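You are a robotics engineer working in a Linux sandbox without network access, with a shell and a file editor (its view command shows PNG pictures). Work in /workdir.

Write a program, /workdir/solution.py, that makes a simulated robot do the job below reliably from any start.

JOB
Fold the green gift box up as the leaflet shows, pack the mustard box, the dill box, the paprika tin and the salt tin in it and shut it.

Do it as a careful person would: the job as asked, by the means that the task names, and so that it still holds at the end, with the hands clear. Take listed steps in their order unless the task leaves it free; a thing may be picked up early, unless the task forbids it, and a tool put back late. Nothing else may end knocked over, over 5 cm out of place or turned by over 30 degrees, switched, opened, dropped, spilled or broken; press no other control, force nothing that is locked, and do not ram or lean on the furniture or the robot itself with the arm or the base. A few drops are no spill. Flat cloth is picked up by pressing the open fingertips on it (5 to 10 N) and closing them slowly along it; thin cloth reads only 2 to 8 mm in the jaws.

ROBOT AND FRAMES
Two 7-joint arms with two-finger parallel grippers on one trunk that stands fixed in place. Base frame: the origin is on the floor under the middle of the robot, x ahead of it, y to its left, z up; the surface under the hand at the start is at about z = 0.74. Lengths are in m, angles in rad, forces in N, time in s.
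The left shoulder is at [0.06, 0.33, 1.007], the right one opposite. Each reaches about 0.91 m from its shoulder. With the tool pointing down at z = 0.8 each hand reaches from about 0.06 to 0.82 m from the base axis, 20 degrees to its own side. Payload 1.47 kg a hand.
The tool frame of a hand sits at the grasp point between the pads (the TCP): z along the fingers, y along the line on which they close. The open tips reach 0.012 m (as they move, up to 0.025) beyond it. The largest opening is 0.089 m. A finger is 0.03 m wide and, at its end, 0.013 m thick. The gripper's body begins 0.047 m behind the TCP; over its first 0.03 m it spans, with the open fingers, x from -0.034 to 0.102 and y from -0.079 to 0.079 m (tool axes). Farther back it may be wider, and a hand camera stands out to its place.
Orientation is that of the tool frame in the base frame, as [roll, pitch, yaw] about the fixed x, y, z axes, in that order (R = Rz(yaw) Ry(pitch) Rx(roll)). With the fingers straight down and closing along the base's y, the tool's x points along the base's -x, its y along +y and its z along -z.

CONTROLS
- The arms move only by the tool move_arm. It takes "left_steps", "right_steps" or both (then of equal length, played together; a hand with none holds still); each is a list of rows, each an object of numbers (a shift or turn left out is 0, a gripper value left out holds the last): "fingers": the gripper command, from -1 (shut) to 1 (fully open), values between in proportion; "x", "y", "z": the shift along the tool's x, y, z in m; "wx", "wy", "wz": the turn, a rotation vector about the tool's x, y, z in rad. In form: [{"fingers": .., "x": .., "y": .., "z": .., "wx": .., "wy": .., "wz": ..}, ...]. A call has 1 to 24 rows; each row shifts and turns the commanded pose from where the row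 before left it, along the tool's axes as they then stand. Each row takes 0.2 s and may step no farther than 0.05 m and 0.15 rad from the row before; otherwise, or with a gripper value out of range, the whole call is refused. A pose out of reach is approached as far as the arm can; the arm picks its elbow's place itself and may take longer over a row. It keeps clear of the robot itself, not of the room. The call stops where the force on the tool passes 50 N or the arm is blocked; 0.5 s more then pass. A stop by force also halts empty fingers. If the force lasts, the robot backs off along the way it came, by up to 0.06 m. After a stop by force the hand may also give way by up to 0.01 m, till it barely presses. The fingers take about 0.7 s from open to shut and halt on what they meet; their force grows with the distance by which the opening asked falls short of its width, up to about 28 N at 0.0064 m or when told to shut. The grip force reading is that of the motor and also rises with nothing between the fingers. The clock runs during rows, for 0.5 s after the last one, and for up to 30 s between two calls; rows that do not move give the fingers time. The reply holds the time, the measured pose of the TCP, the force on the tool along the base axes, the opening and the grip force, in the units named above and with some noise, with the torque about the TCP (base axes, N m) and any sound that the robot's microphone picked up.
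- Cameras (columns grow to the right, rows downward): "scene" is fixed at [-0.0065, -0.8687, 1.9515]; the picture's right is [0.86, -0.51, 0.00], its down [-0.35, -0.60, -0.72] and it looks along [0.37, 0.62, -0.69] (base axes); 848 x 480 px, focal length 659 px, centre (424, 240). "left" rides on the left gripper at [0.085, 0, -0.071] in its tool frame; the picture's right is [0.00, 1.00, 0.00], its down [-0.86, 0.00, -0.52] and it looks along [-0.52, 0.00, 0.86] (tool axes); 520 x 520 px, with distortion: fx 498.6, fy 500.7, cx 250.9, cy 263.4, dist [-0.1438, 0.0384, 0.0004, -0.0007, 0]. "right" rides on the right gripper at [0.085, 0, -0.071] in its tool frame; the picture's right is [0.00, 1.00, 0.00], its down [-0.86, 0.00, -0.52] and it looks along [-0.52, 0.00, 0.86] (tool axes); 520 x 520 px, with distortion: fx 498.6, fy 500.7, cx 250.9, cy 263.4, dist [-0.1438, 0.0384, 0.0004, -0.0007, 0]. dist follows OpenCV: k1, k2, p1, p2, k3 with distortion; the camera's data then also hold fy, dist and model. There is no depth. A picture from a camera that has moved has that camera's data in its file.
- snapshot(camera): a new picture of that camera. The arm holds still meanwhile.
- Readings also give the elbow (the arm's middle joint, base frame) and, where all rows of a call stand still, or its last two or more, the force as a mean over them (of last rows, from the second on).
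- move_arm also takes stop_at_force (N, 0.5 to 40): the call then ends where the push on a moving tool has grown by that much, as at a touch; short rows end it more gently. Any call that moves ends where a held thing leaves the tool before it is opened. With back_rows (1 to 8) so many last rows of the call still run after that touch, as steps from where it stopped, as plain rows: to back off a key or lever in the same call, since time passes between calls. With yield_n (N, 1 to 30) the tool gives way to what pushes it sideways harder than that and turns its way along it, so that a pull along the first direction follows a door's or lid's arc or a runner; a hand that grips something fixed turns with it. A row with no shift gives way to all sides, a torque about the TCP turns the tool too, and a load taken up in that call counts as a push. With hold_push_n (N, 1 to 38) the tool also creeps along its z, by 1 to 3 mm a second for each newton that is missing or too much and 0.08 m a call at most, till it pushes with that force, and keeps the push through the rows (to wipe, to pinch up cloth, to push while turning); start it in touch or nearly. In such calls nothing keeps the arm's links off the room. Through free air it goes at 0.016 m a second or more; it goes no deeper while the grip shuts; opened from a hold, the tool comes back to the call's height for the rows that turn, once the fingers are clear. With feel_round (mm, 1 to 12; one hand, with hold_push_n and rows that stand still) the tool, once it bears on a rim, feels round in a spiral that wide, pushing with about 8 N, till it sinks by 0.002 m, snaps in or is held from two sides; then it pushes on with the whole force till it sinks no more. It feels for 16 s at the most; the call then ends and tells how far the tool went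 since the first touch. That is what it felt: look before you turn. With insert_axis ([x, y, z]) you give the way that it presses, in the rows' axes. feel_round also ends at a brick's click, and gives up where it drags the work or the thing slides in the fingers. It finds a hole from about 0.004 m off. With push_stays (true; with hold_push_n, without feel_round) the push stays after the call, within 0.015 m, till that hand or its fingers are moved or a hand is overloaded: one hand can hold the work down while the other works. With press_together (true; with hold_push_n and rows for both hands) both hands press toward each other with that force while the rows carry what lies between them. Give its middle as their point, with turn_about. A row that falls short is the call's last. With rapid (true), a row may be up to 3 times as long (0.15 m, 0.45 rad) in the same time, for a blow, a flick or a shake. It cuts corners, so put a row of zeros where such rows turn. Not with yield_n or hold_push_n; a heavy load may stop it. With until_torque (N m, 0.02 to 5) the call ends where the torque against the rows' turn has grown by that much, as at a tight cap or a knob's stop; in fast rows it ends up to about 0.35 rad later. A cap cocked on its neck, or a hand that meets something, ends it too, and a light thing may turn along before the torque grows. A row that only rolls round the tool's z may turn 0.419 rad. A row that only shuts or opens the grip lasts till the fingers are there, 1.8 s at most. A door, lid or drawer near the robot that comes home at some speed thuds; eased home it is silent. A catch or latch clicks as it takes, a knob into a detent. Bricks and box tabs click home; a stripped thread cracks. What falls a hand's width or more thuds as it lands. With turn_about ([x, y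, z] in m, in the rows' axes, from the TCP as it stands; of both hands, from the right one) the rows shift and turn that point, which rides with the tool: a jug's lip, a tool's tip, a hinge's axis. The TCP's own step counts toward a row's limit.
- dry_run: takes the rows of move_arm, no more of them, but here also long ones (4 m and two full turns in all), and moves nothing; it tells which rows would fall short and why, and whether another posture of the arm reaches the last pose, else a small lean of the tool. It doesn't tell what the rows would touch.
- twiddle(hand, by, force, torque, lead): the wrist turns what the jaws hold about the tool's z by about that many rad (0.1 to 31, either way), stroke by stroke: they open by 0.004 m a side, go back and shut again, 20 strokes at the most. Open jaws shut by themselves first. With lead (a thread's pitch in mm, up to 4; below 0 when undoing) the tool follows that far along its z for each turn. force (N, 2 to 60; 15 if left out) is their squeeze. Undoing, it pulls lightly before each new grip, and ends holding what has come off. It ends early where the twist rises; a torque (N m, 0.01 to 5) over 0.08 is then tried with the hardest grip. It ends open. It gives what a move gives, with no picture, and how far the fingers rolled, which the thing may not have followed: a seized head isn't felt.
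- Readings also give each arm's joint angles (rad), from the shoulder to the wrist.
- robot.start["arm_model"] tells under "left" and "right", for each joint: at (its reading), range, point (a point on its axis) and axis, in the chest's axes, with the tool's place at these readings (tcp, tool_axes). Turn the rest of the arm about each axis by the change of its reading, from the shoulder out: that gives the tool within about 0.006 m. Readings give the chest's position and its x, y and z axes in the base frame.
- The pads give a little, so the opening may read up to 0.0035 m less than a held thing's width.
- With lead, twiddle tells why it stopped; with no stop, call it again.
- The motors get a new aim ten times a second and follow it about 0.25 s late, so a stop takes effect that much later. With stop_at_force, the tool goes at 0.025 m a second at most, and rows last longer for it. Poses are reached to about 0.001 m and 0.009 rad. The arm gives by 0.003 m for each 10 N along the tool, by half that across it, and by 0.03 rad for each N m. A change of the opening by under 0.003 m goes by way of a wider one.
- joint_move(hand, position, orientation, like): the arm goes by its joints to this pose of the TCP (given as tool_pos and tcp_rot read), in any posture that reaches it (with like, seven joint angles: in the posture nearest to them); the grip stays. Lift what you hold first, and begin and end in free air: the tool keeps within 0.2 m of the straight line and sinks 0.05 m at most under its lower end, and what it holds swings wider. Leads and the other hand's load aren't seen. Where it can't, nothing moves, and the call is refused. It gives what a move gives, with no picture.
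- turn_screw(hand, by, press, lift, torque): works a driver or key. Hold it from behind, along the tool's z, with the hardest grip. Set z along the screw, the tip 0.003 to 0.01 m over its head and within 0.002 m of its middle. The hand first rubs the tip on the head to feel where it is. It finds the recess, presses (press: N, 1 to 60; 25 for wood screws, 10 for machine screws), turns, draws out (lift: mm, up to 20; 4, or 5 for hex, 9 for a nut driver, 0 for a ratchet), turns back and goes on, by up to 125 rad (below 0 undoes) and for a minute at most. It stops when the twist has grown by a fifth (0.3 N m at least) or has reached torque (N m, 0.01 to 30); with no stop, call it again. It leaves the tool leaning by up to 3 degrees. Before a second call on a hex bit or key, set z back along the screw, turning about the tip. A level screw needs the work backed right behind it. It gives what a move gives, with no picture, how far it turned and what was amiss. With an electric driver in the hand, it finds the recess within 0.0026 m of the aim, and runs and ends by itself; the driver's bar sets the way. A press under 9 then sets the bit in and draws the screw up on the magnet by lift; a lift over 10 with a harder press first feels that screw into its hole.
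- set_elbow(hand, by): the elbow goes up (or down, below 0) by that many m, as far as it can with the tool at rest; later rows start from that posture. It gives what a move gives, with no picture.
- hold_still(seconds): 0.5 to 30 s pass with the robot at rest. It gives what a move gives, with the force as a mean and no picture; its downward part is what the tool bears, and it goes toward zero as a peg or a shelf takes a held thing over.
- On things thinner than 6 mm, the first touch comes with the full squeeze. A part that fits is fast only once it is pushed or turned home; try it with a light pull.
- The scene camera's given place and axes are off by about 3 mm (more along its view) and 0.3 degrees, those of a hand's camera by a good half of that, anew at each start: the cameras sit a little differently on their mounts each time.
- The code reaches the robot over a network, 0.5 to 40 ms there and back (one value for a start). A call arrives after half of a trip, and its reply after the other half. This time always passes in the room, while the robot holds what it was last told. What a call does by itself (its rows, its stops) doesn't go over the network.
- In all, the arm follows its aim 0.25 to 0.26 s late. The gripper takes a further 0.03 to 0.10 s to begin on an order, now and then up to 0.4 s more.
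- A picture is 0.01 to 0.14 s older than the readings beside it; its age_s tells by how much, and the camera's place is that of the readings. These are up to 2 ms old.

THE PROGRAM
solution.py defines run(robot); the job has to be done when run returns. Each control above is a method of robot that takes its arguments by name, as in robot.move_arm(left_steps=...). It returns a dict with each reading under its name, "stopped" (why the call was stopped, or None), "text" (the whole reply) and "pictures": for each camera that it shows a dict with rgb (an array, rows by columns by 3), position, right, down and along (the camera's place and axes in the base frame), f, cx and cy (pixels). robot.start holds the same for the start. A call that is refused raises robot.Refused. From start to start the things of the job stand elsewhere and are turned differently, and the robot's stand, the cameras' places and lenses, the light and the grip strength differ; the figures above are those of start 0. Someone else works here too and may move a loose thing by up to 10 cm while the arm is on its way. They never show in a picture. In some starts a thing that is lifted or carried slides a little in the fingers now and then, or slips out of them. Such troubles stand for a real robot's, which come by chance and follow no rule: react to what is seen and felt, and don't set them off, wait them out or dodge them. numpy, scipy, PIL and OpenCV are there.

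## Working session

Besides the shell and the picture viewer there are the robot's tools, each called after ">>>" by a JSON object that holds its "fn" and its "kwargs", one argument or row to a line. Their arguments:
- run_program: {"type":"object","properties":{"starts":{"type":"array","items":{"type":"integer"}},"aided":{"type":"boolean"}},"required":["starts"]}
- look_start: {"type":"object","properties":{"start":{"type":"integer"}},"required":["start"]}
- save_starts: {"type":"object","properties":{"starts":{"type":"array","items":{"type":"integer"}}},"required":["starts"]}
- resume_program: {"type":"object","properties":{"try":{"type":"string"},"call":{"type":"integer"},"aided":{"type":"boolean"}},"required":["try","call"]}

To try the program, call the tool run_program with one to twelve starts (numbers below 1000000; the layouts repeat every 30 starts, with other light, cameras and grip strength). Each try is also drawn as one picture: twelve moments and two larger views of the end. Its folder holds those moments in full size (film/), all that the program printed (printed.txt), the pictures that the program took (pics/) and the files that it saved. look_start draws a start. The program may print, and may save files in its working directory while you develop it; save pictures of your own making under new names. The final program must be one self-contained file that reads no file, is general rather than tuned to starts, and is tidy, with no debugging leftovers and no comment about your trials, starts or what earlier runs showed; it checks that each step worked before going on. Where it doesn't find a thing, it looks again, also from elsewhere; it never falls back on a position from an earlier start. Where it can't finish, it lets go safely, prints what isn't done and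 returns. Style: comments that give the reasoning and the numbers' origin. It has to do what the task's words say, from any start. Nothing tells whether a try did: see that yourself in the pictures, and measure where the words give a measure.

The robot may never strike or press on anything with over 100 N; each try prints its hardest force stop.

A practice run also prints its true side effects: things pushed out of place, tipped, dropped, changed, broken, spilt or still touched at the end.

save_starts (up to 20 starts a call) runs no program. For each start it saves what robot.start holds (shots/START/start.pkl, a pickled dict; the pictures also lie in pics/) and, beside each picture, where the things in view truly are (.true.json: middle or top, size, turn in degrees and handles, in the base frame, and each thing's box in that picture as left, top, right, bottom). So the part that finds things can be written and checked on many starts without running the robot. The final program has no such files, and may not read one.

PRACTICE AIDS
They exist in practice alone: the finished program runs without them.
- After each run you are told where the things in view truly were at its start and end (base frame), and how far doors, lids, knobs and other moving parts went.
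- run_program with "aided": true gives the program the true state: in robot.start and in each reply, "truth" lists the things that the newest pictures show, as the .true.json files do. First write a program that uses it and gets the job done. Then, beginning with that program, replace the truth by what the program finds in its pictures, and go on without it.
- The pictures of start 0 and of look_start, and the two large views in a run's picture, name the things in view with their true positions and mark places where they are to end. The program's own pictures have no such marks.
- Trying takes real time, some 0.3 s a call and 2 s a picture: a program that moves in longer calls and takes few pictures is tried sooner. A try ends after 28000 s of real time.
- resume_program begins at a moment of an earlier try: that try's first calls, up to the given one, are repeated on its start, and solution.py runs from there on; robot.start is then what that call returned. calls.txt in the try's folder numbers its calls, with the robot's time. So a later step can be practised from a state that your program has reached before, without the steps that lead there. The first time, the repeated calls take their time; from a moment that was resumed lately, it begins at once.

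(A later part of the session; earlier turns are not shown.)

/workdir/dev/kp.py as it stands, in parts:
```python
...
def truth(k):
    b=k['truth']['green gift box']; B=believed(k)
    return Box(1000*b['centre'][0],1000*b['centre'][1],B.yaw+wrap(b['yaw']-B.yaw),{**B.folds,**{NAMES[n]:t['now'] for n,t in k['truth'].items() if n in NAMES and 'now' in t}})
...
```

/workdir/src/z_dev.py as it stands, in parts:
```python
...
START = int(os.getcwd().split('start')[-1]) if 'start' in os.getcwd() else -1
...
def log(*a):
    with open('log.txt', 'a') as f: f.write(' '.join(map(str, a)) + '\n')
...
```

>>> {"fn": "run_program", "kwargs": {
  "starts": [0,16,20,13,29,6],
  "aided": true
}}

```text
start 0: the program ran to its end; ended at 863 s after 396 calls; force stops 0; side effects: none; picture: runs/033_start0/film.png
truly, at the start (base frame, m): green gift box middle [0.528, 0.245, 0.741], turned -97.0 degrees; mustard box middle [0.737, -0.185, 0.753], turned -148.0 degrees; green gift box inside top [0.532, 0.244, 0.743], turned -97.0 degrees; dill box middle [0.595, -0.175, 0.753], turned -148.0 degrees; paprika tin middle [0.631, -0.242, 0.753], turned -157.0 degrees; salt tin middle [0.7, -0.118, 0.753], turned -157.0 degrees; red napkin middle [0.566, -0.646, 0.762]; green gift box front wall middle [0.442, 0.256, 0.741], turned to 0.0 degrees (shut 90.0, open 0.0); green gift box right front ear middle [0.427, 0.137, 0.741], turned to -0.0 degrees (shut 90.0, open 0.0); green gift box right outer wall middle [0.511, 0.117, 0.741], turned to -0.0 degrees (shut 90.0, open 0.0); green gift box right wall top middle [0.507, 0.083, 0.741], turned to 0.0 degrees (shut 90.0, open 0.0); green gift box left front ear middle [0.458, 0.375, 0.741], turned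 to -0.0 degrees (shut 90.0, open 0.0); green gift box right inner wall middle [0.502, 0.05, 0.741], turned to 0.0 degrees (shut 90.0, open 0.0); green gift box back wall middle [0.614, 0.234, 0.741], turned to -0.0 degrees (shut 90.0, open 0.0); green gift box right back ear middle [0.597, 0.115, 0.741], turned to 0.0 degrees (shut 90.0, open 0.0); green gift box left outer wall middle [0.544, 0.373, 0.741], turned to -0.0 degrees (shut 90.0, open 0.0)
truly, at the end (base frame, m): green gift box middle [0.48, 0.131, 0.741], turned -90.0 degrees; mustard box middle [0.486, 0.164, 0.752], turned -179.0 degrees; green gift box inside top [0.484, 0.131, 0.743], turned -90.0 degrees; dill box middle [0.483, 0.096, 0.752], turned 0.0 degrees; paprika tin middle [0.488, 0.165, 0.77], turned 42.0 degrees; salt tin middle [0.485, 0.097, 0.77], turned 43.0 degrees; green gift box left wall top middle [0.48, 0.226, 0.803], turned to 80.9 degrees (shut 90.0, open 0.0); green gift box left lid wing middle [0.572, 0.24, 0.846], turned to 0.2 degrees (shut 90.0, open 0.0); green gift box left outer wall middle [0.48, 0.229, 0.772], turned to 89.6 degrees (shut 90.0, open 0.0); green gift box left inner wall middle [0.48, 0.222, 0.774], turned to 98.3 degrees (shut 90.0, open 0.0); green gift box front wall middle [0.423, 0.131, 0.772], turned to 89.7 degrees (shut 90.0, open 0.0); green gift box lid middle [0.571, 0.131, 0.845], turned to -38.1 degrees (shut 90.0, open 0.0); green gift box tuck flap middle [0.622, 0.131, 0.909], turned to 0.2 degrees (shut 90.0, open 0.0); green gift box back wall middle [0.536, 0.131, 0.772], turned to 89.5 degrees (shut 90.0, open 0.0)
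truly, parts that move: green gift box front wall turns from 90 (shut) to 0 (open) degrees: 0 at the start, 0 to 152.9 on the way, 89.7 at the end; green gift box right front ear turns from 90 (shut) to 0 (open) degrees: -0 at the start, -51.9 to 153 on the way, 89.5 at the end; green gift box right outer wall turns from 90 (shut) to 0 (open) degrees: -0 at the start, -0 to 90.4 on the way, 89.6 at the end; green gift box right wall top turns from 90 (shut) to 0 (open) degrees: 0 at the start, 0 to 99.3 on the way, 81.5 at the end; green gift box left front ear turns from 90 (shut) to 0 (open) degrees: -0 at the start, -51.9 to 152.1 on the way, 89.5 at the end; green gift box right inner wall turns from 90 (shut) to 0 (open) degrees: 0 at the start, 0 to 111.6 on the way, 97.8 at the end; green gift box back wall turns from 90 (shut) to 0 (open) degrees: -0 at the start, -0 to 162.6 on the way, 89.5 at the end; green gift box right back ear turns from 90 (shut) to 0 (open) degrees: 0 at the start, -78.8 to 151.3 on the way, 89.5 at the end
Stopped, as the salt tin is not to be seen. Not done: pack the salt tin, bend the lid's wings and tuck flap, shut the lid.

start 16: the program ran to its end; ended at 533 s after 240 calls; force stops 0; side effects: none; picture: runs/033_start16/film.png
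truly, at the start (base frame, m): green gift box middle [0.526, 0.138, 0.741], turned 35.0 degrees; mustard box middle [0.627, -0.094, 0.753], turned -41.0 degrees; green gift box inside top [0.524, 0.141, 0.743], turned 35.0 degrees; dill box middle [0.66, -0.232, 0.753], turned -41.0 degrees; paprika tin middle [0.713, -0.178, 0.753], turned -50.0 degrees; salt tin middle [0.574, -0.148, 0.753], turned -50.0 degrees; green gift box left back ear middle [0.379, 0.138, 0.741], turned to 0.0 degrees (shut 90.0, open 0.0); green gift box back wall middle [0.476, 0.209, 0.741], turned to -0.0 degrees (shut 90.0, open 0.0); green gift box left outer wall middle [0.421, 0.063, 0.741], turned to -0.0 degrees (shut 90.0, open 0.0); green gift box left lid wing middle [0.337, 0.216, 0.741], turned to -0.0 degrees (shut 90.0, open 0.0); green gift box lid middle [0.426, 0.279, 0.741], turned to -0.0 degrees (shut 90.0, open 0.0); green gift box left wall top middle [0.393, 0.044, 0.741], turned to -0.0 degrees (shut 90.0, open 0.0); green gift box left inner wall middle [0.366, 0.024, 0.741], turned to -0.0 degrees (shut 90.0, open 0.0); green gift box left front ear middle [0.478, -0.001, 0.741], turned to -0.0 degrees (shut 90.0, open 0.0); green gift box front wall middle [0.576, 0.067, 0.741], turned to 0.0 degrees (shut 90.0, open 0.0); green gift box right back ear middle [0.574, 0.277, 0.741], turned to 0.0 degrees (shut 90.0, open 0.0)
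truly, at the end (base frame, m): green gift box middle [0.477, 0.3, 0.741], turned -90.0 degrees; mustard box middle [0.627, -0.094, 0.753], turned -41.0 degrees; green gift box inside top [0.481, 0.3, 0.743], turned -90.0 degrees; dill box middle [0.66, -0.232, 0.753], turned -41.0 degrees; paprika tin middle [0.713, -0.178, 0.753], turned -50.0 degrees; salt tin middle [0.574, -0.148, 0.753], turned -50.0 degrees; green gift box left lid wing middle [0.567, 0.409, 0.847], turned to -0.0 degrees (shut 90.0, open 0.0); green gift box left front ear middle [0.445, 0.397, 0.772], turned to 85.7 degrees (shut 90.0, open 0.0); green gift box tuck flap middle [0.616, 0.299, 0.911], turned to 0.2 degrees (shut 90.0, open 0.0); green gift box left back ear middle [0.509, 0.396, 0.77], turned to 87.7 degrees (shut 90.0, open 0.0); green gift box lid middle [0.566, 0.299, 0.846], turned to -38.4 degrees (shut 90.0, open 0.0); green gift box front wall middle [0.42, 0.3, 0.772], turned to 88.0 degrees (shut 90.0, open 0.0); green gift box left outer wall middle [0.478, 0.429, 0.742], turned to 0.0 degrees (shut 90.0, open 0.0); green gift box left wall top middle [0.478, 0.463, 0.742], turned to -0.0 degrees (shut 90.0, open 0.0); green gift box left inner wall middle [0.478, 0.496, 0.742], turned to -0.0 degrees (shut 90.0, open 0.0); green gift box back wall middle [0.533, 0.3, 0.772], turned to 90.9 degrees (shut 90.0, open 0.0)
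truly, parts that move: green gift box left back ear turns from 90 (shut) to 0 (open) degrees: 0 at the start, -78.8 to 154.6 on the way, 87.7 at the end; green gift box back wall turns from 90 (shut) to 0 (open) degrees: -0 at the start, -0 to 162.6 on the way, 90.9 at the end; green gift box left outer wall turns from 90 (shut) to 0 (open) degrees: -0 at the start, -1.7 to 0.2 on the way, 0 at the end; green gift box left lid wing turns from 90 (shut) to 0 (open) degrees: -0 at the start, -0 to -0 on the way, -0 at the end; green gift box lid turns from 90 (shut) to 0 (open) degrees: -0 at the start, -71.7 to 10 on the way, -38.4 at the end; green gift box left wall top turns from 90 (shut) to 0 (open) degrees: -0 at the start, -0 to -0 on the way, -0 at the end; green gift box left inner wall turns from 90 (shut) to 0 (open) degrees: -0 at the start, -0 to -0 on the way, -0 at the end; green gift box left front ear turns from 90 (shut) to 0 (open) degrees: -0 at the start, -42.7 to 151.5 on the way, 85.7 at the end
Stopped, as it did not come out as it should. Not done: roll the right side wall over the ears, lift the left side wall, roll the left side wall over the ears, pack the mustard box, pack the dill box, pack the paprika tin, pack the salt tin, bend the lid's wings and tuck flap, shut the lid.

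start 20: the program ran to its end; ended at 898 s after 406 calls; force stops 2, the hardest at 50 N; side effects: none; picture: runs/033_start20/film.png
truly, at the start (base frame, m): green gift box middle [0.603, 0.13, 0.741], turned -89.0 degrees; mustard box middle [0.643, -0.224, 0.753], turned -13.0 degrees; green gift box inside top [0.607, 0.13, 0.743], turned -89.0 degrees; dill box middle [0.738, -0.329, 0.753], turned -13.0 degrees; paprika tin middle [0.759, -0.256, 0.753], turned -22.0 degrees; salt tin middle [0.623, -0.297, 0.753], turned -22.0 degrees; green gift box front wall middle [0.516, 0.128, 0.741], turned to 0.0 degrees (shut 90.0, open 0.0); green gift box left front ear middle [0.515, 0.248, 0.741], turned to -0.0 degrees (shut 90.0, open 0.0); green gift box right front ear middle [0.519, 0.008, 0.741], turned to -0.0 degrees (shut 90.0, open 0.0); green gift box left outer wall middle [0.601, 0.259, 0.741], turned to -0.0 degrees (shut 90.0, open 0.0); green gift box right outer wall middle [0.605, 0.001, 0.741], turned to -0.0 degrees (shut 90.0, open 0.0); green gift box left wall top middle [0.6, 0.292, 0.741], turned to 0.0 degrees (shut 90.0, open 0.0); green gift box right wall top middle [0.606, -0.033, 0.741], turned to 0.0 degrees (shut 90.0, open 0.0); green gift box left inner wall middle [0.6, 0.326, 0.741], turned to 0.0 degrees (shut 90.0, open 0.0); green gift box back wall middle [0.69, 0.131, 0.741], turned to -0.0 degrees (shut 90.0, open 0.0); green gift box right inner wall middle [0.606, -0.067, 0.741], turned to 0.0 degrees (shut 90.0, open 0.0)
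truly, at the end (base frame, m): green gift box middle [0.501, 0.129, 0.741], turned -89.0 degrees; mustard box middle [0.507, 0.174, 0.752], turned -179.0 degrees; paprika tin middle [0.501, 0.165, 0.77], turned 139.0 degrees; green gift box left lid wing middle [0.496, 0.211, 0.819], turned to 102.7 degrees (shut 90.0, open 0.0); green gift box left wall top middle [0.498, 0.224, 0.803], turned to 80.5 degrees (shut 90.0, open 0.0); green gift box left outer wall middle [0.498, 0.228, 0.772], turned to 89.6 degrees (shut 90.0, open 0.0); green gift box tuck flap middle [0.443, 0.128, 0.862], turned to 52.8 degrees (shut 90.0, open 0.0); green gift box left inner wall middle [0.498, 0.221, 0.774], turned to 98.7 degrees (shut 90.0, open 0.0); green gift box lid middle [0.512, 0.13, 0.836], turned to 51.4 degrees (shut 90.0, open 0.0); green gift box front wall middle [0.444, 0.128, 0.772], turned to 89.4 degrees (shut 90.0, open 0.0); green gift box back wall middle [0.556, 0.131, 0.772], turned to 91.3 degrees (shut 90.0, open 0.0)
truly, parts that move: green gift box front wall turns from 90 (shut) to 0 (open) degrees: 0 at the start, 0 to 147.2 on the way, 89.4 at the end; green gift box left front ear turns from 90 (shut) to 0 (open) degrees: -0 at the start, -28.4 to 151.3 on the way, 89.5 at the end; green gift box right front ear turns from 90 (shut) to 0 (open) degrees: -0 at the start, -28.4 to 153.1 on the way, 89.5 at the end; green gift box left outer wall turns from 90 (shut) to 0 (open) degrees: -0 at the start, -0.4 to 90.4 on the way, 89.6 at the end; green gift box right outer wall turns from 90 (shut) to 0 (open) degrees: -0 at the start, -0 to 90.4 on the way, 89.6 at the end; green gift box left wall top turns from 90 (shut) to 0 (open) degrees: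 0 at the start, -0.1 to 99.1 on the way, 80.5 at the end; green gift box right wall top turns from 90 (shut) to 0 (open) degrees: 0 at the start, -0.2 to 99.2 on the way, 80.6 at the end; green gift box left inner wall turns from 90 (shut) to 0 (open) degrees: 0 at the start, -0.1 to 109.7 on the way, 98.7 at the end
Stopped, as it did not come out as it should. Not done: shut the lid.

start 13: the program ran to its end; ended at 811 s after 375 calls; force stops 1, the hardest at 50 N; side effects: none; picture: runs/033_start13/film.png
truly, at the start (base frame, m): green gift box middle [0.576, 0.347, 0.741], turned -111.0 degrees; mustard box middle [0.523, -0.257, 0.753], turned 98.0 degrees; green gift box inside top [0.579, 0.345, 0.743], turned -111.0 degrees; dill box middle [0.59, -0.132, 0.753], turned 98.0 degrees; paprika tin middle [0.514, -0.138, 0.753], turned 89.0 degrees; salt tin middle [0.599, -0.251, 0.753], turned 89.0 degrees; seasoning tray middle [0.557, -0.195, 0.746], turned 95.0 degrees; green gift box right front ear middle [0.453, 0.264, 0.741], turned to -0.0 degrees (shut 90.0, open 0.0); green gift box right inner wall middle [0.507, 0.163, 0.741], turned to 0.0 degrees (shut 90.0, open 0.0); green gift box right wall top middle [0.518, 0.194, 0.741], turned to 0.0 degrees (shut 90.0, open 0.0); green gift box right outer wall middle [0.53, 0.226, 0.741], turned to -0.0 degrees (shut 90.0, open 0.0); green gift box right back ear middle [0.614, 0.204, 0.741], turned to 0.0 degrees (shut 90.0, open 0.0); green gift box front wall middle [0.494, 0.377, 0.741], turned to 0.0 degrees (shut 90.0, open 0.0); green gift box back wall middle [0.657, 0.316, 0.741], turned to -0.0 degrees (shut 90.0, open 0.0); green gift box right lid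 wing middle [0.699, 0.183, 0.741], turned to 0.0 degrees (shut 90.0, open 0.0); green gift box left front ear middle [0.537, 0.489, 0.741], turned to -0.0 degrees (shut 90.0, open 0.0)
truly, at the end (base frame, m): green gift box middle [0.482, 0.131, 0.741], turned -90.0 degrees; green gift box left wall top middle [0.482, 0.227, 0.803], turned to 81.6 degrees (shut 90.0, open 0.0); green gift box left outer wall middle [0.482, 0.23, 0.772], turned to 89.6 degrees (shut 90.0, open 0.0); green gift box left inner wall middle [0.482, 0.223, 0.774], turned to 97.6 degrees (shut 90.0, open 0.0); green gift box left lid wing middle [0.482, 0.213, 0.779], turned to 102.9 degrees (shut 90.0, open 0.0); red napkin middle [0.566, -0.647, 0.762]; green gift box lid middle [0.482, 0.131, 0.801], turned to 90.4 degrees (shut 90.0, open 0.0); green gift box tuck flap middle [0.428, 0.132, 0.772], turned to 89.3 degrees (shut 90.0, open 0.0); green gift box front wall middle [0.425, 0.132, 0.772], turned to 89.1 degrees (shut 90.0, open 0.0); seasoning tray middle [0.557, -0.195, 0.746], turned 95.0 degrees; green gift box back wall middle [0.537, 0.131, 0.772], turned to 91.3 degrees (shut 90.0, open 0.0)
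truly, parts that move: green gift box right front ear turns from 90 (shut) to 0 (open) degrees: -0 at the start, -50.3 to 151.5 on the way, 89.5 at the end; green gift box right inner wall turns from 90 (shut) to 0 (open) degrees: 0 at the start, 0 to 110.8 on the way, 98.5 at the end; green gift box right wall top turns from 90 (shut) to 0 (open) degrees: 0 at the start, 0 to 99.2 on the way, 80.8 at the end; green gift box right outer wall turns from 90 (shut) to 0 (open) degrees: -0 at the start, -0 to 90.4 on the way, 89.6 at the end; green gift box right back ear turns from 90 (shut) to 0 (open) degrees: 0 at the start, -78.8 to 153.5 on the way, 89.5 at the end; green gift box front wall turns from 90 (shut) to 0 (open) degrees: 0 at the start, 0 to 152.2 on the way, 89.1 at the end; green gift box back wall turns from 90 (shut) to 0 (open) degrees: -0 at the start, -0 to 162.6 on the way, 91.3 at the end; green gift box right lid wing turns from 90 (shut) to 0 (open) degrees: 0 at the start, 0 to 172 on the way, 103.3 at the end
The box is folded, packed and shut.

start 29: the program ran to its end; ended at 881 s after 411 calls; force stops 0; side effects: none; picture: runs/033_start29/film.png
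truly, at the start (base frame, m): green gift box middle [0.598, 0.102, 0.741], turned -66.0 degrees; mustard box middle [0.767, -0.253, 0.753], turned -123.0 degrees; green gift box inside top [0.601, 0.103, 0.743], turned -66.0 degrees; dill box middle [0.635, -0.306, 0.753], turned -123.0 degrees; paprika tin middle [0.697, -0.35, 0.753], turned -132.0 degrees; salt tin middle [0.706, -0.209, 0.753], turned -132.0 degrees; green gift box left back ear middle [0.627, 0.246, 0.741], turned to 0.0 degrees (shut 90.0, open 0.0); green gift box back wall middle [0.677, 0.137, 0.741], turned to -0.0 degrees (shut 90.0, open 0.0); green gift box left outer wall middle [0.545, 0.22, 0.741], turned to -0.0 degrees (shut 90.0, open 0.0); green gift box left lid wing middle [0.711, 0.272, 0.741], turned to 0.0 degrees (shut 90.0, open 0.0); green gift box left wall top middle [0.532, 0.25, 0.741], turned to 0.0 degrees (shut 90.0, open 0.0); green gift box lid middle [0.755, 0.172, 0.741], turned to -0.0 degrees (shut 90.0, open 0.0); green gift box left inner wall middle [0.518, 0.281, 0.741], turned to 0.0 degrees (shut 90.0, open 0.0); green gift box left front ear middle [0.471, 0.176, 0.741], turned to -0.0 degrees (shut 90.0, open 0.0); green gift box front wall middle [0.518, 0.066, 0.741], turned to 0.0 degrees (shut 90.0, open 0.0); green gift box tuck flap middle [0.83, 0.205, 0.741], turned to -0.0 degrees (shut 90.0, open 0.0)
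truly, at the end (base frame, m): green gift box middle [0.548, 0.137, 0.741], turned -93.0 degrees; mustard box middle [0.55, 0.174, 0.752], turned 176.0 degrees; paprika tin middle [0.551, 0.172, 0.77], turned 44.0 degrees; green gift box left lid wing middle [0.551, 0.219, 0.819], turned to 102.8 degrees (shut 90.0, open 0.0); green gift box left wall top middle [0.554, 0.232, 0.803], turned to 80.5 degrees (shut 90.0, open 0.0); green gift box tuck flap middle [0.491, 0.14, 0.861], turned to 55.6 degrees (shut 90.0, open 0.0); green gift box left outer wall middle [0.554, 0.235, 0.772], turned to 89.6 degrees (shut 90.0, open 0.0); green gift box left inner wall middle [0.553, 0.228, 0.774], turned to 98.8 degrees (shut 90.0, open 0.0); green gift box lid middle [0.56, 0.136, 0.836], turned to 51.3 degrees (shut 90.0, open 0.0); green gift box front wall middle [0.492, 0.14, 0.772], turned to 90.4 degrees (shut 90.0, open 0.0)
truly, parts that move: green gift box left back ear turns from 90 (shut) to 0 (open) degrees: 0 at the start, -78.8 to 153.2 on the way, 89.5 at the end; green gift box back wall turns from 90 (shut) to 0 (open) degrees: -0 at the start, -0 to 162.5 on the way, 91.3 at the end; green gift box left outer wall turns from 90 (shut) to 0 (open) degrees: -0 at the start, -1.7 to 90.4 on the way, 89.6 at the end; green gift box left lid wing turns from 90 (shut) to 0 (open) degrees: 0 at the start, 0 to 172 on the way, 102.8 at the end; green gift box left wall top turns from 90 (shut) to 0 (open) degrees: 0 at the start, 0 to 99.1 on the way, 80.5 at the end; green gift box lid turns from 90 (shut) to 0 (open) degrees: -0 at the start, -72.1 to 85.2 on the way, 51.3 at the end; green gift box left inner wall turns from 90 (shut) to 0 (open) degrees: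 0 at the start, 0 to 109.3 on the way, 98.8 at the end; green gift box left front ear turns from 90 (shut) to 0 (open) degrees: -0 at the start, -40.8 to 153.4 on the way, 89.5 at the end
Stopped, as it did not come out as it should. Not done: shut the lid.

start 6: the program ran to its end; ended at 799 s after 361 calls; force stops 1, the hardest at 50 N; side effects: none; picture: runs/033_start6/film.png
truly, at the start (base frame, m): green gift box middle [0.594, 0.296, 0.741], turned -31.0 degrees; mustard box middle [0.689, -0.214, 0.753], turned -64.0 degrees; green gift box inside top [0.596, 0.299, 0.743], turned -31.0 degrees; dill box middle [0.665, -0.354, 0.753], turned -64.0 degrees; paprika tin middle [0.735, -0.325, 0.753], turned -73.0 degrees; salt tin middle [0.619, -0.243, 0.753], turned -73.0 degrees; green gift box left front ear middle [0.447, 0.285, 0.741], turned to -0.0 degrees (shut 90.0, open 0.0); green gift box front wall middle [0.549, 0.222, 0.741], turned to 0.0 degrees (shut 90.0, open 0.0); green gift box left outer wall middle [0.484, 0.363, 0.741], turned to -0.0 degrees (shut 90.0, open 0.0); green gift box left wall top middle [0.455, 0.38, 0.741], turned to -0.0 degrees (shut 90.0, open 0.0); green gift box left inner wall middle [0.426, 0.398, 0.741], turned to -0.0 degrees (shut 90.0, open 0.0); green gift box right front ear middle [0.652, 0.16, 0.741], turned to -0.0 degrees (shut 90.0, open 0.0); green gift box left back ear middle [0.536, 0.431, 0.741], turned to 0.0 degrees (shut 90.0, open 0.0); green gift box right outer wall middle [0.704, 0.229, 0.741], turned to -0.0 degrees (shut 90.0, open 0.0); green gift box back wall middle [0.639, 0.37, 0.741], turned to -0.0 degrees (shut 90.0, open 0.0); red napkin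 middle [0.616, -0.646, 0.762]
truly, at the end (base frame, m): green gift box middle [0.53, 0.139, 0.741], turned -87.0 degrees; mustard box middle [0.533, 0.171, 0.752], turned -177.0 degrees; green gift box inside top [0.534, 0.139, 0.743], turned -87.0 degrees; dill box middle [0.535, 0.103, 0.752], turned -178.0 degrees; paprika tin middle [0.53, 0.171, 0.77], turned 109.0 degrees; salt tin middle [0.533, 0.105, 0.77], turned 110.0 degrees; green gift box left wall top middle [0.526, 0.234, 0.803], turned to 80.3 degrees (shut 90.0, open 0.0); green gift box left lid wing middle [0.617, 0.253, 0.846], turned to 0.1 degrees (shut 90.0, open 0.0); green gift box left outer wall middle [0.526, 0.237, 0.772], turned to 89.6 degrees (shut 90.0, open 0.0); green gift box left inner wall middle [0.526, 0.23, 0.774], turned to 98.9 degrees (shut 90.0, open 0.0); green gift box front wall middle [0.473, 0.136, 0.772], turned to 88.5 degrees (shut 90.0, open 0.0); red napkin middle [0.616, -0.646, 0.762]; green gift box lid middle [0.622, 0.143, 0.845], turned to -38.4 degrees (shut 90.0, open 0.0); green gift box tuck flap middle [0.673, 0.146, 0.909], turned to 0.4 degrees (shut 90.0, open 0.0); seasoning tray middle [0.678, -0.284, 0.746], turned -68.0 degrees
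truly, parts that move: green gift box left front ear turns from 90 (shut) to 0 (open) degrees: -0 at the start, -46.6 to 154.1 on the way, 89.5 at the end; green gift box front wall turns from 90 (shut) to 0 (open) degrees: 0 at the start, 0 to 151.2 on the way, 88.5 at the end; green gift box left outer wall turns from 90 (shut) to 0 (open) degrees: -0 at the start, -1.6 to 90.4 on the way, 89.6 at the end; green gift box left wall top turns from 90 (shut) to 0 (open) degrees: -0 at the start, -0 to 99.4 on the way, 80.3 at the end; green gift box left inner wall turns from 90 (shut) to 0 (open) degrees: -0 at the start, -0 to 110.3 on the way, 98.9 at the end; green gift box right front ear turns from 90 (shut) to 0 (open) degrees: -0 at the start, -46.6 to 154 on the way, 89.5 at the end; green gift box left back ear turns from 90 (shut) to 0 (open) degrees: 0 at the start, -77.3 to 152.7 on the way, 89.5 at the end; green gift box right outer wall turns from 90 (shut) to 0 (open) degrees: -0 at the start, -0 to 90.4 on the way, 89.6 at the end
Stopped, as the salt tin is not to be seen. Not done: pack the salt tin, bend the lid's wings and tuck flap, shut the lid.
```

```bash
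cd /workdir
cat > dev/sum.sh <<'E'
#!/bin/bash
# sum.sh RUN START : the outline of a try's log
grep -E "^(STEP|PLACE|SURVEY|FAILED|END|BLANK|TRAY|VISION)|STOP|heard" /workdir/runs/$1_start$2/log.txt | grep -v "held thing" | cut -c1-${3:-125} | sed 's/ cpu[0-9.]*$//; s/^SURVEY [-0-9,]* box/S/; s/^STEP /# /; s/VISION-ERR/VERR/; s/   TEXT heard://; s/the box is not to be seen.*should have/UNSEEN/; s/   STOP stopped in//' | awk '/^#/{printf "\n%s",$0; next} {printf " | %s",$0}'; echo
E
dev/sum.sh 033 13; dev/sum.sh 033 16 | tail -4
```

```text
 | BLANK 576,347,-110 box 0,0,-1,0 edge 387.0 [ 2.1 -0.7 -2.9] [-0.8  1.3  0.7] | TRAY [ 558.1 -193.4   96. ] d 0,0 p 1,0 m 1,0 s 0,0
# raise the front wall call 19 |  row 12 (right hand): the arm was blocked; the commanded pose is now the measured one |  row 12 (right hand): the arm was blocked; the commanded pose is now the measured one |  row 12 (right hand): the arm was blocked; the commanded pose is now the measured one | FAILED the front wall's edge has slipped off the fingers | S 0,0,0,0 fw=3(6) lfe=-3(-0) rfe=-0(0) | S 0,1,0,0 fw=89(88) lfe=-26(-25) rfe=-23(-25)
# lift the back wall call 67 | PLACE 482,140,0 | S 1,0,0,0  | S 0,-1,0,0 bw=35(35)
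# crease the back wall call 98 | S 1,0,0,0 bw=92(93) l=-31(-34) lbe=-43(-44) rbe=-44(-44)
# fold in the left ears call 118 | PLACE 482,300,-90 | S 0,1,0,0 l=-38(-34) | S 0,1,0,0 lfe=87(87) lbe=87(86) l=-37(-37)
# fold in the right ears call 153 | S 0,0,0,0 rfe=87(86) rbe=87(86) l=-37(-38)
# lift the right side wall call 178 | S 1,-1,0,0 row=41(?) l=-41(-38)
# roll the right side wall over the ears call 192 |  click, click | S 1,-1,0,0 row=89(?) rwt=90(?) riw=90(99) l=-41(-38) | S 0,-1,0,0 row=89(?) rwt=90(?) riw=90(99) l=-41(-38)
# lift the left side wall call 211 | S -1,-1,-1,0 low=41(?) l=-41(-38)
# roll the left side wall over the ears call 231 |  row 1 (right hand): the force on the tool passed its limit at 50 N (the readings are from | S -1,-1,0,0 low=89(?) lwt=90(?) liw=90(101) l=-41(-38) |  click, click | S -1,0,0,0 low=88(?) lwt=90(?) liw=90(98) l=-41(-38)
# pack the mustard box call 253 | PLACE 482,140,-90 | S 0,-2,0,0 l=-40(-38) | S 0,-2,0,0 l=-41(-38)
# pack the dill box call 280 | S 0,-2,0,0 l=-41(-38)
# pack the paprika tin call 295 | S 1,-2,0,0 l=-41(-38)
# pack the salt tin call 310 | S 0,-2,0,0 l=-41(-38)
# bend the lid's wings and tuck flap call 325 | S 1,-7,0,0 llw=104(103) rlw=109(104) tf=59(60) l=10(7) | VERR None {}
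# shut the lid call 359 | S 0,0,0,0 l=92(90) tf=90(89) llw=103(103) rlw=104(?) | END
# fold in the left ears call 95 | PLACE 479,300,-90 | S 1,-2,0,0 l=-51(-37) | S 0,0,0,0 lfe=87(86) lbe=87(88) l=-38(-38)
# fold in the right ears call 131 | S 0,-1,0,0 rfe=87(88) rbe=87(88) l=-38(-38)
# lift the right side wall call 157 | S 0,-1,0,0 row=43(?) l=-38(-38)
# roll the right side wall over the ears call 171 | S 0,-1,0,0 row=89(?) rwt=90(?) riw=90(109) l=-40(-38) | VERR None {('inner', 1): 109.4} | S 0,-1,0,0 row=89(?) rwt=88(?) riw=107(109) l=-40(-38) | S 0,-1,0,0 row=52(?) rwt=90(?) riw=90(?) l=-40(-38) | S 0,-2,0,0 row=52(?) rwt=89(?) riw=90(?) l=-40(-38) | S 0,-2,1,0 row=52(?) rwt=90(?) riw=90(?) l=-40(-38) | S 0,-2,1,0 row=52(?) rwt=90(?) riw=90(?) l=-40(-38) | S 0,-2,1,0 row=51(?) rwt=90(?) riw=90(?) l=-40(-38) | S 0,-2,1,0 row=51(?) rwt=90(?) riw=90(?) l=-40(-38) | END
```

```bash
cd /workdir; awk '/STEP roll the right/{f=1} f' runs/033_start16/log.txt | cut -c1-130 | sed -n 1,36p
```

```text
STEP roll the right side wall over the ears call 171 cpu45
172 t394 move<travel:1408 r 268,-24,100 F 0,0,2 o56 H22 box 0,-1,0,0 
173 t395 move<reach:1408 r 250,-24,45 F 0,-1,0 o56 H22 box 0,-1,0,0 
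174 t399 move<follow:1409 r 99,-22,84 F 2,0,0 o56 H23 box 0,-1,0,0 rbe=90 row=90 rfe=90 rwt=26 riw=12
175 t401 move<follow:1410 r 76,-22,56 F 2,1,2 o63 H23 box 0,-1,0,0 rwt=68 riw=17
176 t405 move<follow:1415 r 76,-22,40 F 0,0,2 o51 H22 box 0,-1,0,0 bw=91 row=89 rwt=74 riw=43
177 t406 move<follow:1416 r 81,-22,29 F -2,0,0 o41 H23 box 0,-1,0,0 row=87 rwt=85 riw=52
178 t411 wait<act:1417 r 81,-22,29 F -2,-1,1 o41 H23 box 0,-1,0,0 
179 t413 move<follow:1418 r 89,-21,23 F -2,-1,-1 o27 H23 box 0,-1,0,0 row=89 rwt=92 riw=66
180 t415 move<follow:1419 r 95,-21,28 F 0,-1,1 o12 H24 box 0,-1,0,0 row=90 rwt=70 riw=108
181 t416 move<grip:1420 r 96,-21,28 F 4,-2,0 o10 H22 box 0,-1,0,0 riw=111
182 t418 move<grip:1421 r 96,-21,30 F 0,0,-1 o50 H23 box 0,-1,0,0 riw=109
183 t419 move<withdraw:1423 r 93,-22,102 F 0,1,0 o50 H23 box 0,-1,0,0 
184 t422 move<travel:1424 r 52,11,385 F 0,0,0 o88 H22 box 0,-1,0,0 
185 snap right picture_<look_at 
SURVEY 479,300,-91 box 0,-1,0,0 row=89(?) rwt=90(?) riw=90(109) l=-40(-38) cpu0.9
VISION-ERR None {('inner', 1): 109.4}
186 t426 move<travel:1426 r 94,-23,121 F 0,1,-1 o0 H24 box 0,0,0,0 
187 t428 move<reach:1426 r 93,-22,70 F 0,0,1 o0 H23 box 0,0,0,0 
188 t430 push<act:1429 r 94,-22,66 F 0,1,11 o0 H22 box 0,0,0,0 
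189 t432 push<act:1429 r 94,-22,65 F 0,-1,20 o0 H21 box 0,0,0,0 
190 t433 move<withdraw:1430 r 100,-25,117 F 1,0,0 o0 H24 box 0,0,0,0 
191 t436 move<travel:0 r 57,10,387 F -1,0,1 o89 H23 box 0,0,0,0 
192 snap right picture_<look_at 
SURVEY 479,300,-91 box 0,-1,0,0 row=89(?) rwt=88(?) riw=107(109) l=-40(-38) cpu1.3
193 t440 move<travel:1412 r 182,-21,112 F 0,0,0 o89 H23 box 0,-1,0,0 
194 t442 move<reach:1412 r 142,-21,69 F 0,1,0 o89 H23 box 0,-1,0,0 
195 t445 move<follow:1413 r 77,-22,54 F 0,-1,0 o62 H23 box 0,-1,0,0 
196 t447 move<follow:1415 r 76,-22,38 F 0,0,1 o52 H23 box 0,-1,0,0 
197 t448 move<follow:1416 r 83,-22,28 F -1,0,0 o40 H23 box 0,-1,0,0 row=86 rfe=89 rwt=52 riw=91
198 t453 wait<act:1417 r 82,-22,28 F -1,0,1 o40 H23 box 0,-1,0,0 rwt=53 riw=89
199 t454 move<follow:1418 r 90,-22,23 F -1,0,0 o27 H23 box 0,-1,0,0 row=88 rwt=64 riw=96
200 t456 move<follow:1419 r 95,-23,27 F -2,0,0 o12 H23 box 0,-1,0,0 row=90 rwt=70 riw=108
201 t457 move<grip:1420 r 95,-23,27 F -1,0,0 o10 H24 box 0,-1,0,0 rwt=68 riw=112
202 t458 move<grip:1421 r 96,-22,30 F 0,0,0 o50 H23 box 0,-1,0,0 row=87 rwt=66 riw=84
203 t459 move<withdraw:1423 r 93,-22,100 F 0,-1,0 o50 H23 box 0,-1,0,0 rbe=88 row=52 rfe=88 rwt=50 riw=65
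```

```bash
cd /workdir; for s in 0 20 13 29 6; do for side in right left; do echo -n "$s $side: "; awk "/STEP roll the $side/{f=1;next} /STEP/{f=0} f" runs/033_start$s/log.txt | grep -E "follow|wait|grip|push<act|heard" | sed -E 's/^[0-9]+ t[0-9]+ ([a-z]+)<([a-z]+):[0-9]+ [lr] //; s/ o[0-9]+ H[-0-9]+ box [-0-9,]+//; s/ F [-0-9,]+//; s/   TEXT heard: click, click/CLICK/; s/[lr](wt|iw)=/\1/g; s/[lr]?(fe|be|ow|fw|bw|l)=[-0-9]+ ?//g' | tr '\n' '|'; echo; done; done; for s in 0 16 20 13 29 6; do grep -oE "(fw|bw)=[0-9]+( |$)|STEP roll the [a-z]+" runs/033_start$s/log.txt | awk -v s=$s '/fw/{f=$1} /bw/{b=$1} /STEP/{printf "%s %s %s %s; ",s,$4,f,b}'; done
```

```text
0 right: 100,-21,85 wt24 iw12 |77,-23,56 wt76 iw9|77,-22,40 wt99 iw14|83,-21,29 iw38|83,-21,30 |89,-22,22 iw60|93,-23,29 wt72 iw100|95,-22,29 wt68 iw112|95,-22,32 wt69 iw109|95,-25,65 |95,-25,65 |75,-21,53 |77,-22,38 |82,-22,28 |82,-22,28 |89,-21,24 |95,-21,27 |95,-22,27 wt68 iw112|95,-22,30 wt69 iw110|94,-22,65 |94,-22,65 |77,-22,55 |78,-21,39 |84,-22,28 |84,-22,28 |89,-22,22 |95,-22,27 |94,-22,27 iw111|95,-22,29 wt76 iw103|CLICK|94,-23,64 wt81 iw98|
0 left: -98,-21,82 wt28 iw13|-76,-22,55 wt78 iw9|-76,-22,38 wt99 iw15|-82,-22,27 iw38|-82,-22,27 |-88,-22,21 iw57|CLICK|-96,-23,27 wt80 iw99|-96,-22,26 |-97,-22,26 |-97,-22,29 |
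20 right: 99,-21,84 wt27 iw12 |78,-22,56 wt77 iw9|77,-22,40 wt99 iw14|82,-23,29 iw36|83,-22,29 |89,-22,23 iw57|95,-23,26 wt72 iw100|97,-22,27 wt70 iw110|CLICK|96,-22,30 wt80 iw99|
20 left: -98,-22,82 wt28 iw12|-78,-22,55 wt77 iw10|-77,-21,39 wt99 iw14 |-82,-22,28 iw38|-83,-21,28 |-89,-22,22 iw58|-94,-23,26 wt74 iw96|-97,-22,27 wt70 iw110|-95,-22,30 wt80 iw100|CLICK|
13 right: 98,-22,83 iw12 wt27 |78,-22,55 iw9 wt78|75,-22,39 iw14 wt99|82,-22,28 iw38|82,-22,28 |89,-22,21 iw59|94,-23,26 iw100 wt72|96,-23,27 iw111 wt69|97,-23,29 iw100 wt80|CLICK|
13 left: -98,-21,83 wt27 iw13|-77,-22,55 wt77 iw10|-76,-22,39 wt99 iw13|-81,-22,29 iw36|-83,-22,30 wt98 iw32|-89,-21,22 iw58|-95,-23,27 wt71 iw102|-97,-23,28 wt69 iw111|-95,-23,27 |-95,-23,30 wt77 iw102|CLICK|-93,-24,64 wt82 iw98|
29 right: 99,-21,83 wt25 iw12|78,-22,56 wt69 iw16|78,-21,39 wt87 iw31|82,-22,28 wt98 iw40|83,-22,28 |89,-22,22 iw60|94,-22,27 wt70 iw104|95,-22,27 wt69 iw111|96,-22,30 wt79 iw100|CLICK|95,-23,64 wt82 iw97|
29 left: -99,-22,83 wt25 iw12 |-78,-22,55 wt76 iw10|-77,-22,40 wt99 iw15|-82,-22,29 iw39|-82,-22,28 |-89,-23,22 iw60|-94,-23,27 wt70 iw104|-96,-23,27 iw109|-95,-22,30 wt80 iw100|CLICK|
6 right: 99,-22,83 wt24 iw12|77,-22,56 wt76 iw9|76,-22,40 wt100 iw16|82,-22,28 iw40|82,-22,28 |89,-22,22 iw61|94,-23,27 wt73 iw100|95,-23,28 wt69 iw111|96,-22,30 wt80 iw99|CLICK|
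6 left: -98,-21,83 wt28 iw12|-77,-22,55 wt77 iw10|-76,-21,40 wt99 iw14 |-81,-21,29 iw36|-82,-21,29 |-89,-21,23 iw56|-92,-21,25 wt90 iw73|-94,-22,26 wt76 iw92|-97,-22,27 wt70 iw110|-97,-22,29 wt79 iw100|CLICK|
0 right fw=90 bw=90; 0 left fw=90 bw=90; 16 right fw=88 bw=92; 20 right fw=88 bw=91; 20 left fw=88 bw=91; 13 right fw=89 bw=90; 13 left fw=88 bw=90; 29 right fw=89 bw=92; 29 left fw=89 bw=91; 6 right fw=89 bw=90; 6 left fw=89 bw=90; 
```

```bash
cd /workdir; awk '/STEP shut/{f=1} f' runs/033_start20/log.txt | cut -c1-130 | sed -n 1,34p; echo; awk '/STEP shut/{f=1} f' runs/033_start13/log.txt | cut -c1-130 | sed -n 4,14p;  echo; awk '/STEP shut/{f=1} f' runs/033_start29/log.txt | cut -c1-130 | sed -n 4,17p; for s in 20 29; do dev/sum.sh 033 $s | tail -3; done
```

```text
STEP shut the lid call 340 cpu67
341 t748 move<travel:1677 r 27,96,75 F 0,1,0 o0 H0 box 2,2,0,0 
342 snap right picture_<reach 
343 t749 move<reach:1677 r -7,81,39 F 1,1,0 o0 H0 box 2,2,0,0 
344 t750 move<act:1678 r -6,72,40 F -1,0,1 o0 H-0 box 2,-1,0,0 m@-40,4,12/0 d@36,-5,12/0 p@-32,-4,30/0 s@32,-8,30/0
345 t754 move<travel:1679 l 1,50,246 F 0,1,0 o56 H-1 box 2,-1,0,0 
346 t755 move<reach:1679 l 0,50,196 F -1,1,0 o56 H0 box 2,-1,0,0 
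347 t760 move<act:1682 l 1,-21,90 F 0,-3,2 o57 H1 box 3,1,1,0 lwt=80 l=63 tf=110
348 t761 move<act:1682 l 1,-23,86 F 1,-2,2 o57 H-0 box 3,1,1,0 l=65 tf=107
349 t762 move<act:1684 l 0,-49,71 F -2,0,3 o89 H-1 box 3,-3,1,0 l=81 tf=62
350 t764 touch<act:1685 l 0,-48,67 F -2,0,4 o90 H0 box 3,-3,1,0 l=84 tf=49
351 t765 move<withdraw:1687 l 1,-50,146 F 0,0,0 o89 H0 box 3,-7,1,0 m@-39,-3,12/0 d@38,-10,12/0 p@-31,-10,30/0 s@34,-13,30/0 l=46 
352 t766 move<act:1688 r 27,95,75 F -1,0,-1 o0 H0 box 3,-7,1,0 
353 t773 move<travel:0 r 534,-95,281 F 0,-1,-2 o0 H0 box 3,-7,1,0 
354 t774 move<travel:0 r 573,-145,273 F -1,0,0 o0 H-1 box 3,-7,1,0 
355 t778 move<travel:0 l -148,-103,302 F 1,0,-1 o89 H1 box 3,-7,1,0 
356 snap left picture_<look_at 
SURVEY 515,129,-89 box -1,-1,0,0 l=47(46) tf=52(52) llw=58(103) rlw=104(103) cpu3.3
VISION-ERR None {('wing', -1): 102.9}
357 t783 move<travel:1677 l -312,-128,289 F -1,0,0 o89 H0 box 0,0,0,0 
358 t788 move<travel:1677 r 25,95,74 F 1,0,0 o0 H0 box 0,0,0,0 
359 snap right picture_<reach 
360 t790 move<reach:1677 r -6,81,40 F 1,0,-1 o0 H-0 box 0,0,0,0 
361 t791 move<act:1678 r -5,72,39 F 0,0,0 o0 H-0 box 0,-1,0,0 
362 t795 move<travel:1679 l 0,-28,197 F 0,0,1 o56 H-0 box 0,-1,0,0 
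363 t796 move<reach:1679 l 0,-27,147 F 1,0,-1 o56 H1 box 0,-1,0,0 
364 t801 move<act:1682 l 2,-25,85 F 1,-8,4 o58 H-1 box 2,6,0,0 m@-41,12,12/0 d@38,1,12/0 p@-33,4,30/0 s@33,-2,30/0 l=80 tf=69
365 t803 move<act:1684 l 0,-49,70 F -1,0,3 o89 H0 box 0,-4,0,0 m@-43,2,12/0 d@36,-8,12/0 p@-35,-5,30/0 s@32,-10,30/0 fw=88 l=82 tf
366 t805 touch<act:1685 l 0,-46,66 F 0,-1,2 o90 H-0 box 0,-4,0,0 l=84 tf=52
367 t806 move<withdraw:1687 l 0,-48,145 F 0,0,-1 o89 H1 box 0,-4,0,0 l=49
368 t807 move<act:1688 r 27,95,75 F -1,0,0 o0 H0 box 0,-4,0,0 
369 t812 move<travel:0 r 537,-109,280 F 0,0,0 o0 H-0 box 0,-4,0,0 
370 t813 move<travel:0 r 567,-145,275 F 0,0,0 o0 H-0 box 0,-4,0,0 
371 t818 move<travel:0 l -150,-102,300 F 0,0,-1 o89 H-0 box 0,-4,0,0 

362 t780 move<reach:1677 r -7,80,40 F 1,1,0 o0 H0 box 0,0,0,0 
363 t780 move<act:1678 r -7,72,40 F 0,1,0 o0 H-0 box 0,-1,1,0 
364 t785 move<travel:1679 l -1,44,245 F 0,0,0 o56 H0 box 0,-1,1,0 
365 t786 move<reach:1679 l 0,43,194 F 0,0,1 o56 H0 box 0,-1,1,0 
366 t791 move<act:1682 l 0,-21,89 F -1,-3,3 o57 H2 box 0,0,1,0 l=64 tf=111
367 t792 move<act:1682 l 0,-23,85 F 0,-2,3 o57 H0 box 0,0,1,0 l=66 tf=108
368 t794 move<act:1684 l 0,-49,70 F -1,0,3 o89 H-0 box 2,-4,1,0 p@-32,-5,30/0 l=81 tf=97
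369 t795 touch<act:1685 l 0,-50,62 F -1,0,3 o89 H-0 box 2,-4,1,0 l=90 tf=90
370 t796 move<withdraw:1687 l 0,-51,141 F 0,0,0 o88 H0 box 2,-4,1,0 
371 t797 move<act:1688 r 26,94,75 F 0,1,0 o0 H0 box 2,-4,1,0 
372 t803 move<travel:0 r 575,-96,275 F -1,-1,0 o0 H0 box 2,-4,1,0 

352 t749 move<reach:1677 r 48,80,41 F 0,-1,0 o0 H-0 box 1,-5,1,0 
353 t750 move<act:1678 r 48,72,41 F 0,1,0 o0 H-0 box 1,-5,1,0 
354 t753 move<travel:1679 l 55,41,244 F 0,1,0 o56 H-0 box 1,-5,1,0 
355 t754 move<reach:1679 l 55,41,194 F 0,1,1 o56 H0 box 1,-5,1,0 
356 t760 move<act:1682 l 55,-22,85 F -1,-2,2 o57 H0 box 1,-1,2,0 m@-34,-4,12/0 d@34,-1,12/0 p@-33,-3,30/0 s@33,-4,30/0 l=58 tf=110
357 t762 move<act:1684 l 55,-48,71 F -2,1,4 o89 H0 box 1,-3,1,0 d@34,-4,12/0 l=81 tf=63
358 t763 touch<act:1685 l 55,-46,65 F -2,2,7 o90 H-0 box 1,-3,1,0 l=85 tf=55
359 t764 move<withdraw:1687 l 55,-50,140 F 0,0,-1 o89 H0 box 1,-7,-1,0 m@-34,-8,12/0 d@35,-8,12/0 p@-32,-7,30/0 s@34,-11,30/0 l=46
360 t766 move<act:1688 r 81,95,75 F 1,0,0 o0 H0 box 1,-7,-1,0 
361 t770 move<travel:0 r 579,-185,275 F 0,0,0 o0 H0 box 1,-7,-1,0 
362 t774 move<travel:0 l -145,-107,299 F -1,-1,0 o89 H1 box 1,-7,-1,0 liw=99
363 snap left picture_<look_at 
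SURVEY 563,137,-92 box 1,0,0,0 l=45(46) tf=59(55) llw=62(103) rlw=105(103) cpu1.4
VISION-ERR None {('wing', -1): 103.0}
# pack the salt tin call 272 | S 0,2,0,0 l=-40(-38) | FAILED the salt tin does not stay where it was seen | S 0,1,0,0 l=-40(-38)
# bend the lid's wings and tuck flap call 305 | S 2,2,0,0 llw=106(103) rlw=104(104) tf=61(61) l=6(6)
# shut the lid call 340 | S -1,-1,0,0 l=47(46) tf=52(52) llw=58(103) rlw=104(103) | VERR None {('wing', -1): 102.9} | S 0,0,0,0 l=50(49) tf=55(52) llw=61(103) rlw=103(103) | VERR None {('wing', -1): 102.8} | S 3,-2,0,0 l=51(51) tf=54(53) llw=62(103) rlw=103(103) | VERR None {('wing', -1): 102.8} | S -3,0,0,0 l=53(51) tf=59(53) llw=-9(103) rlw=103(103) | VERR None {('wing', -1): 102.7} | END
# pack the salt tin call 290 | S 1,0,0,0 l=-41(-38)
# bend the lid's wings and tuck flap call 306 | PLACE 561,140,-90 | S 0,-1,0,0 l=-40(-38) | S 1,-5,1,0 llw=103(103) rlw=105(104) tf=60(60) l=8(7)
# shut the lid call 349 | S 1,0,0,0 l=45(46) tf=59(55) llw=62(103) rlw=105(103) | VERR None {('wing', -1): 103.0} | S 0,1,0,0 l=48(49) tf=60(55) llw=63(103) rlw=103(103) | VERR None {('wing', -1): 102.9} | S 1,0,0,0 l=49(50) tf=59(55) llw=63(103) rlw=103(103) | VERR None {('wing', -1): 102.8} | S 0,-1,0,0 l=50(51) tf=58(56) llw=64(103) rlw=103(103) | VERR None {('wing', -1): 102.8} | END
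```

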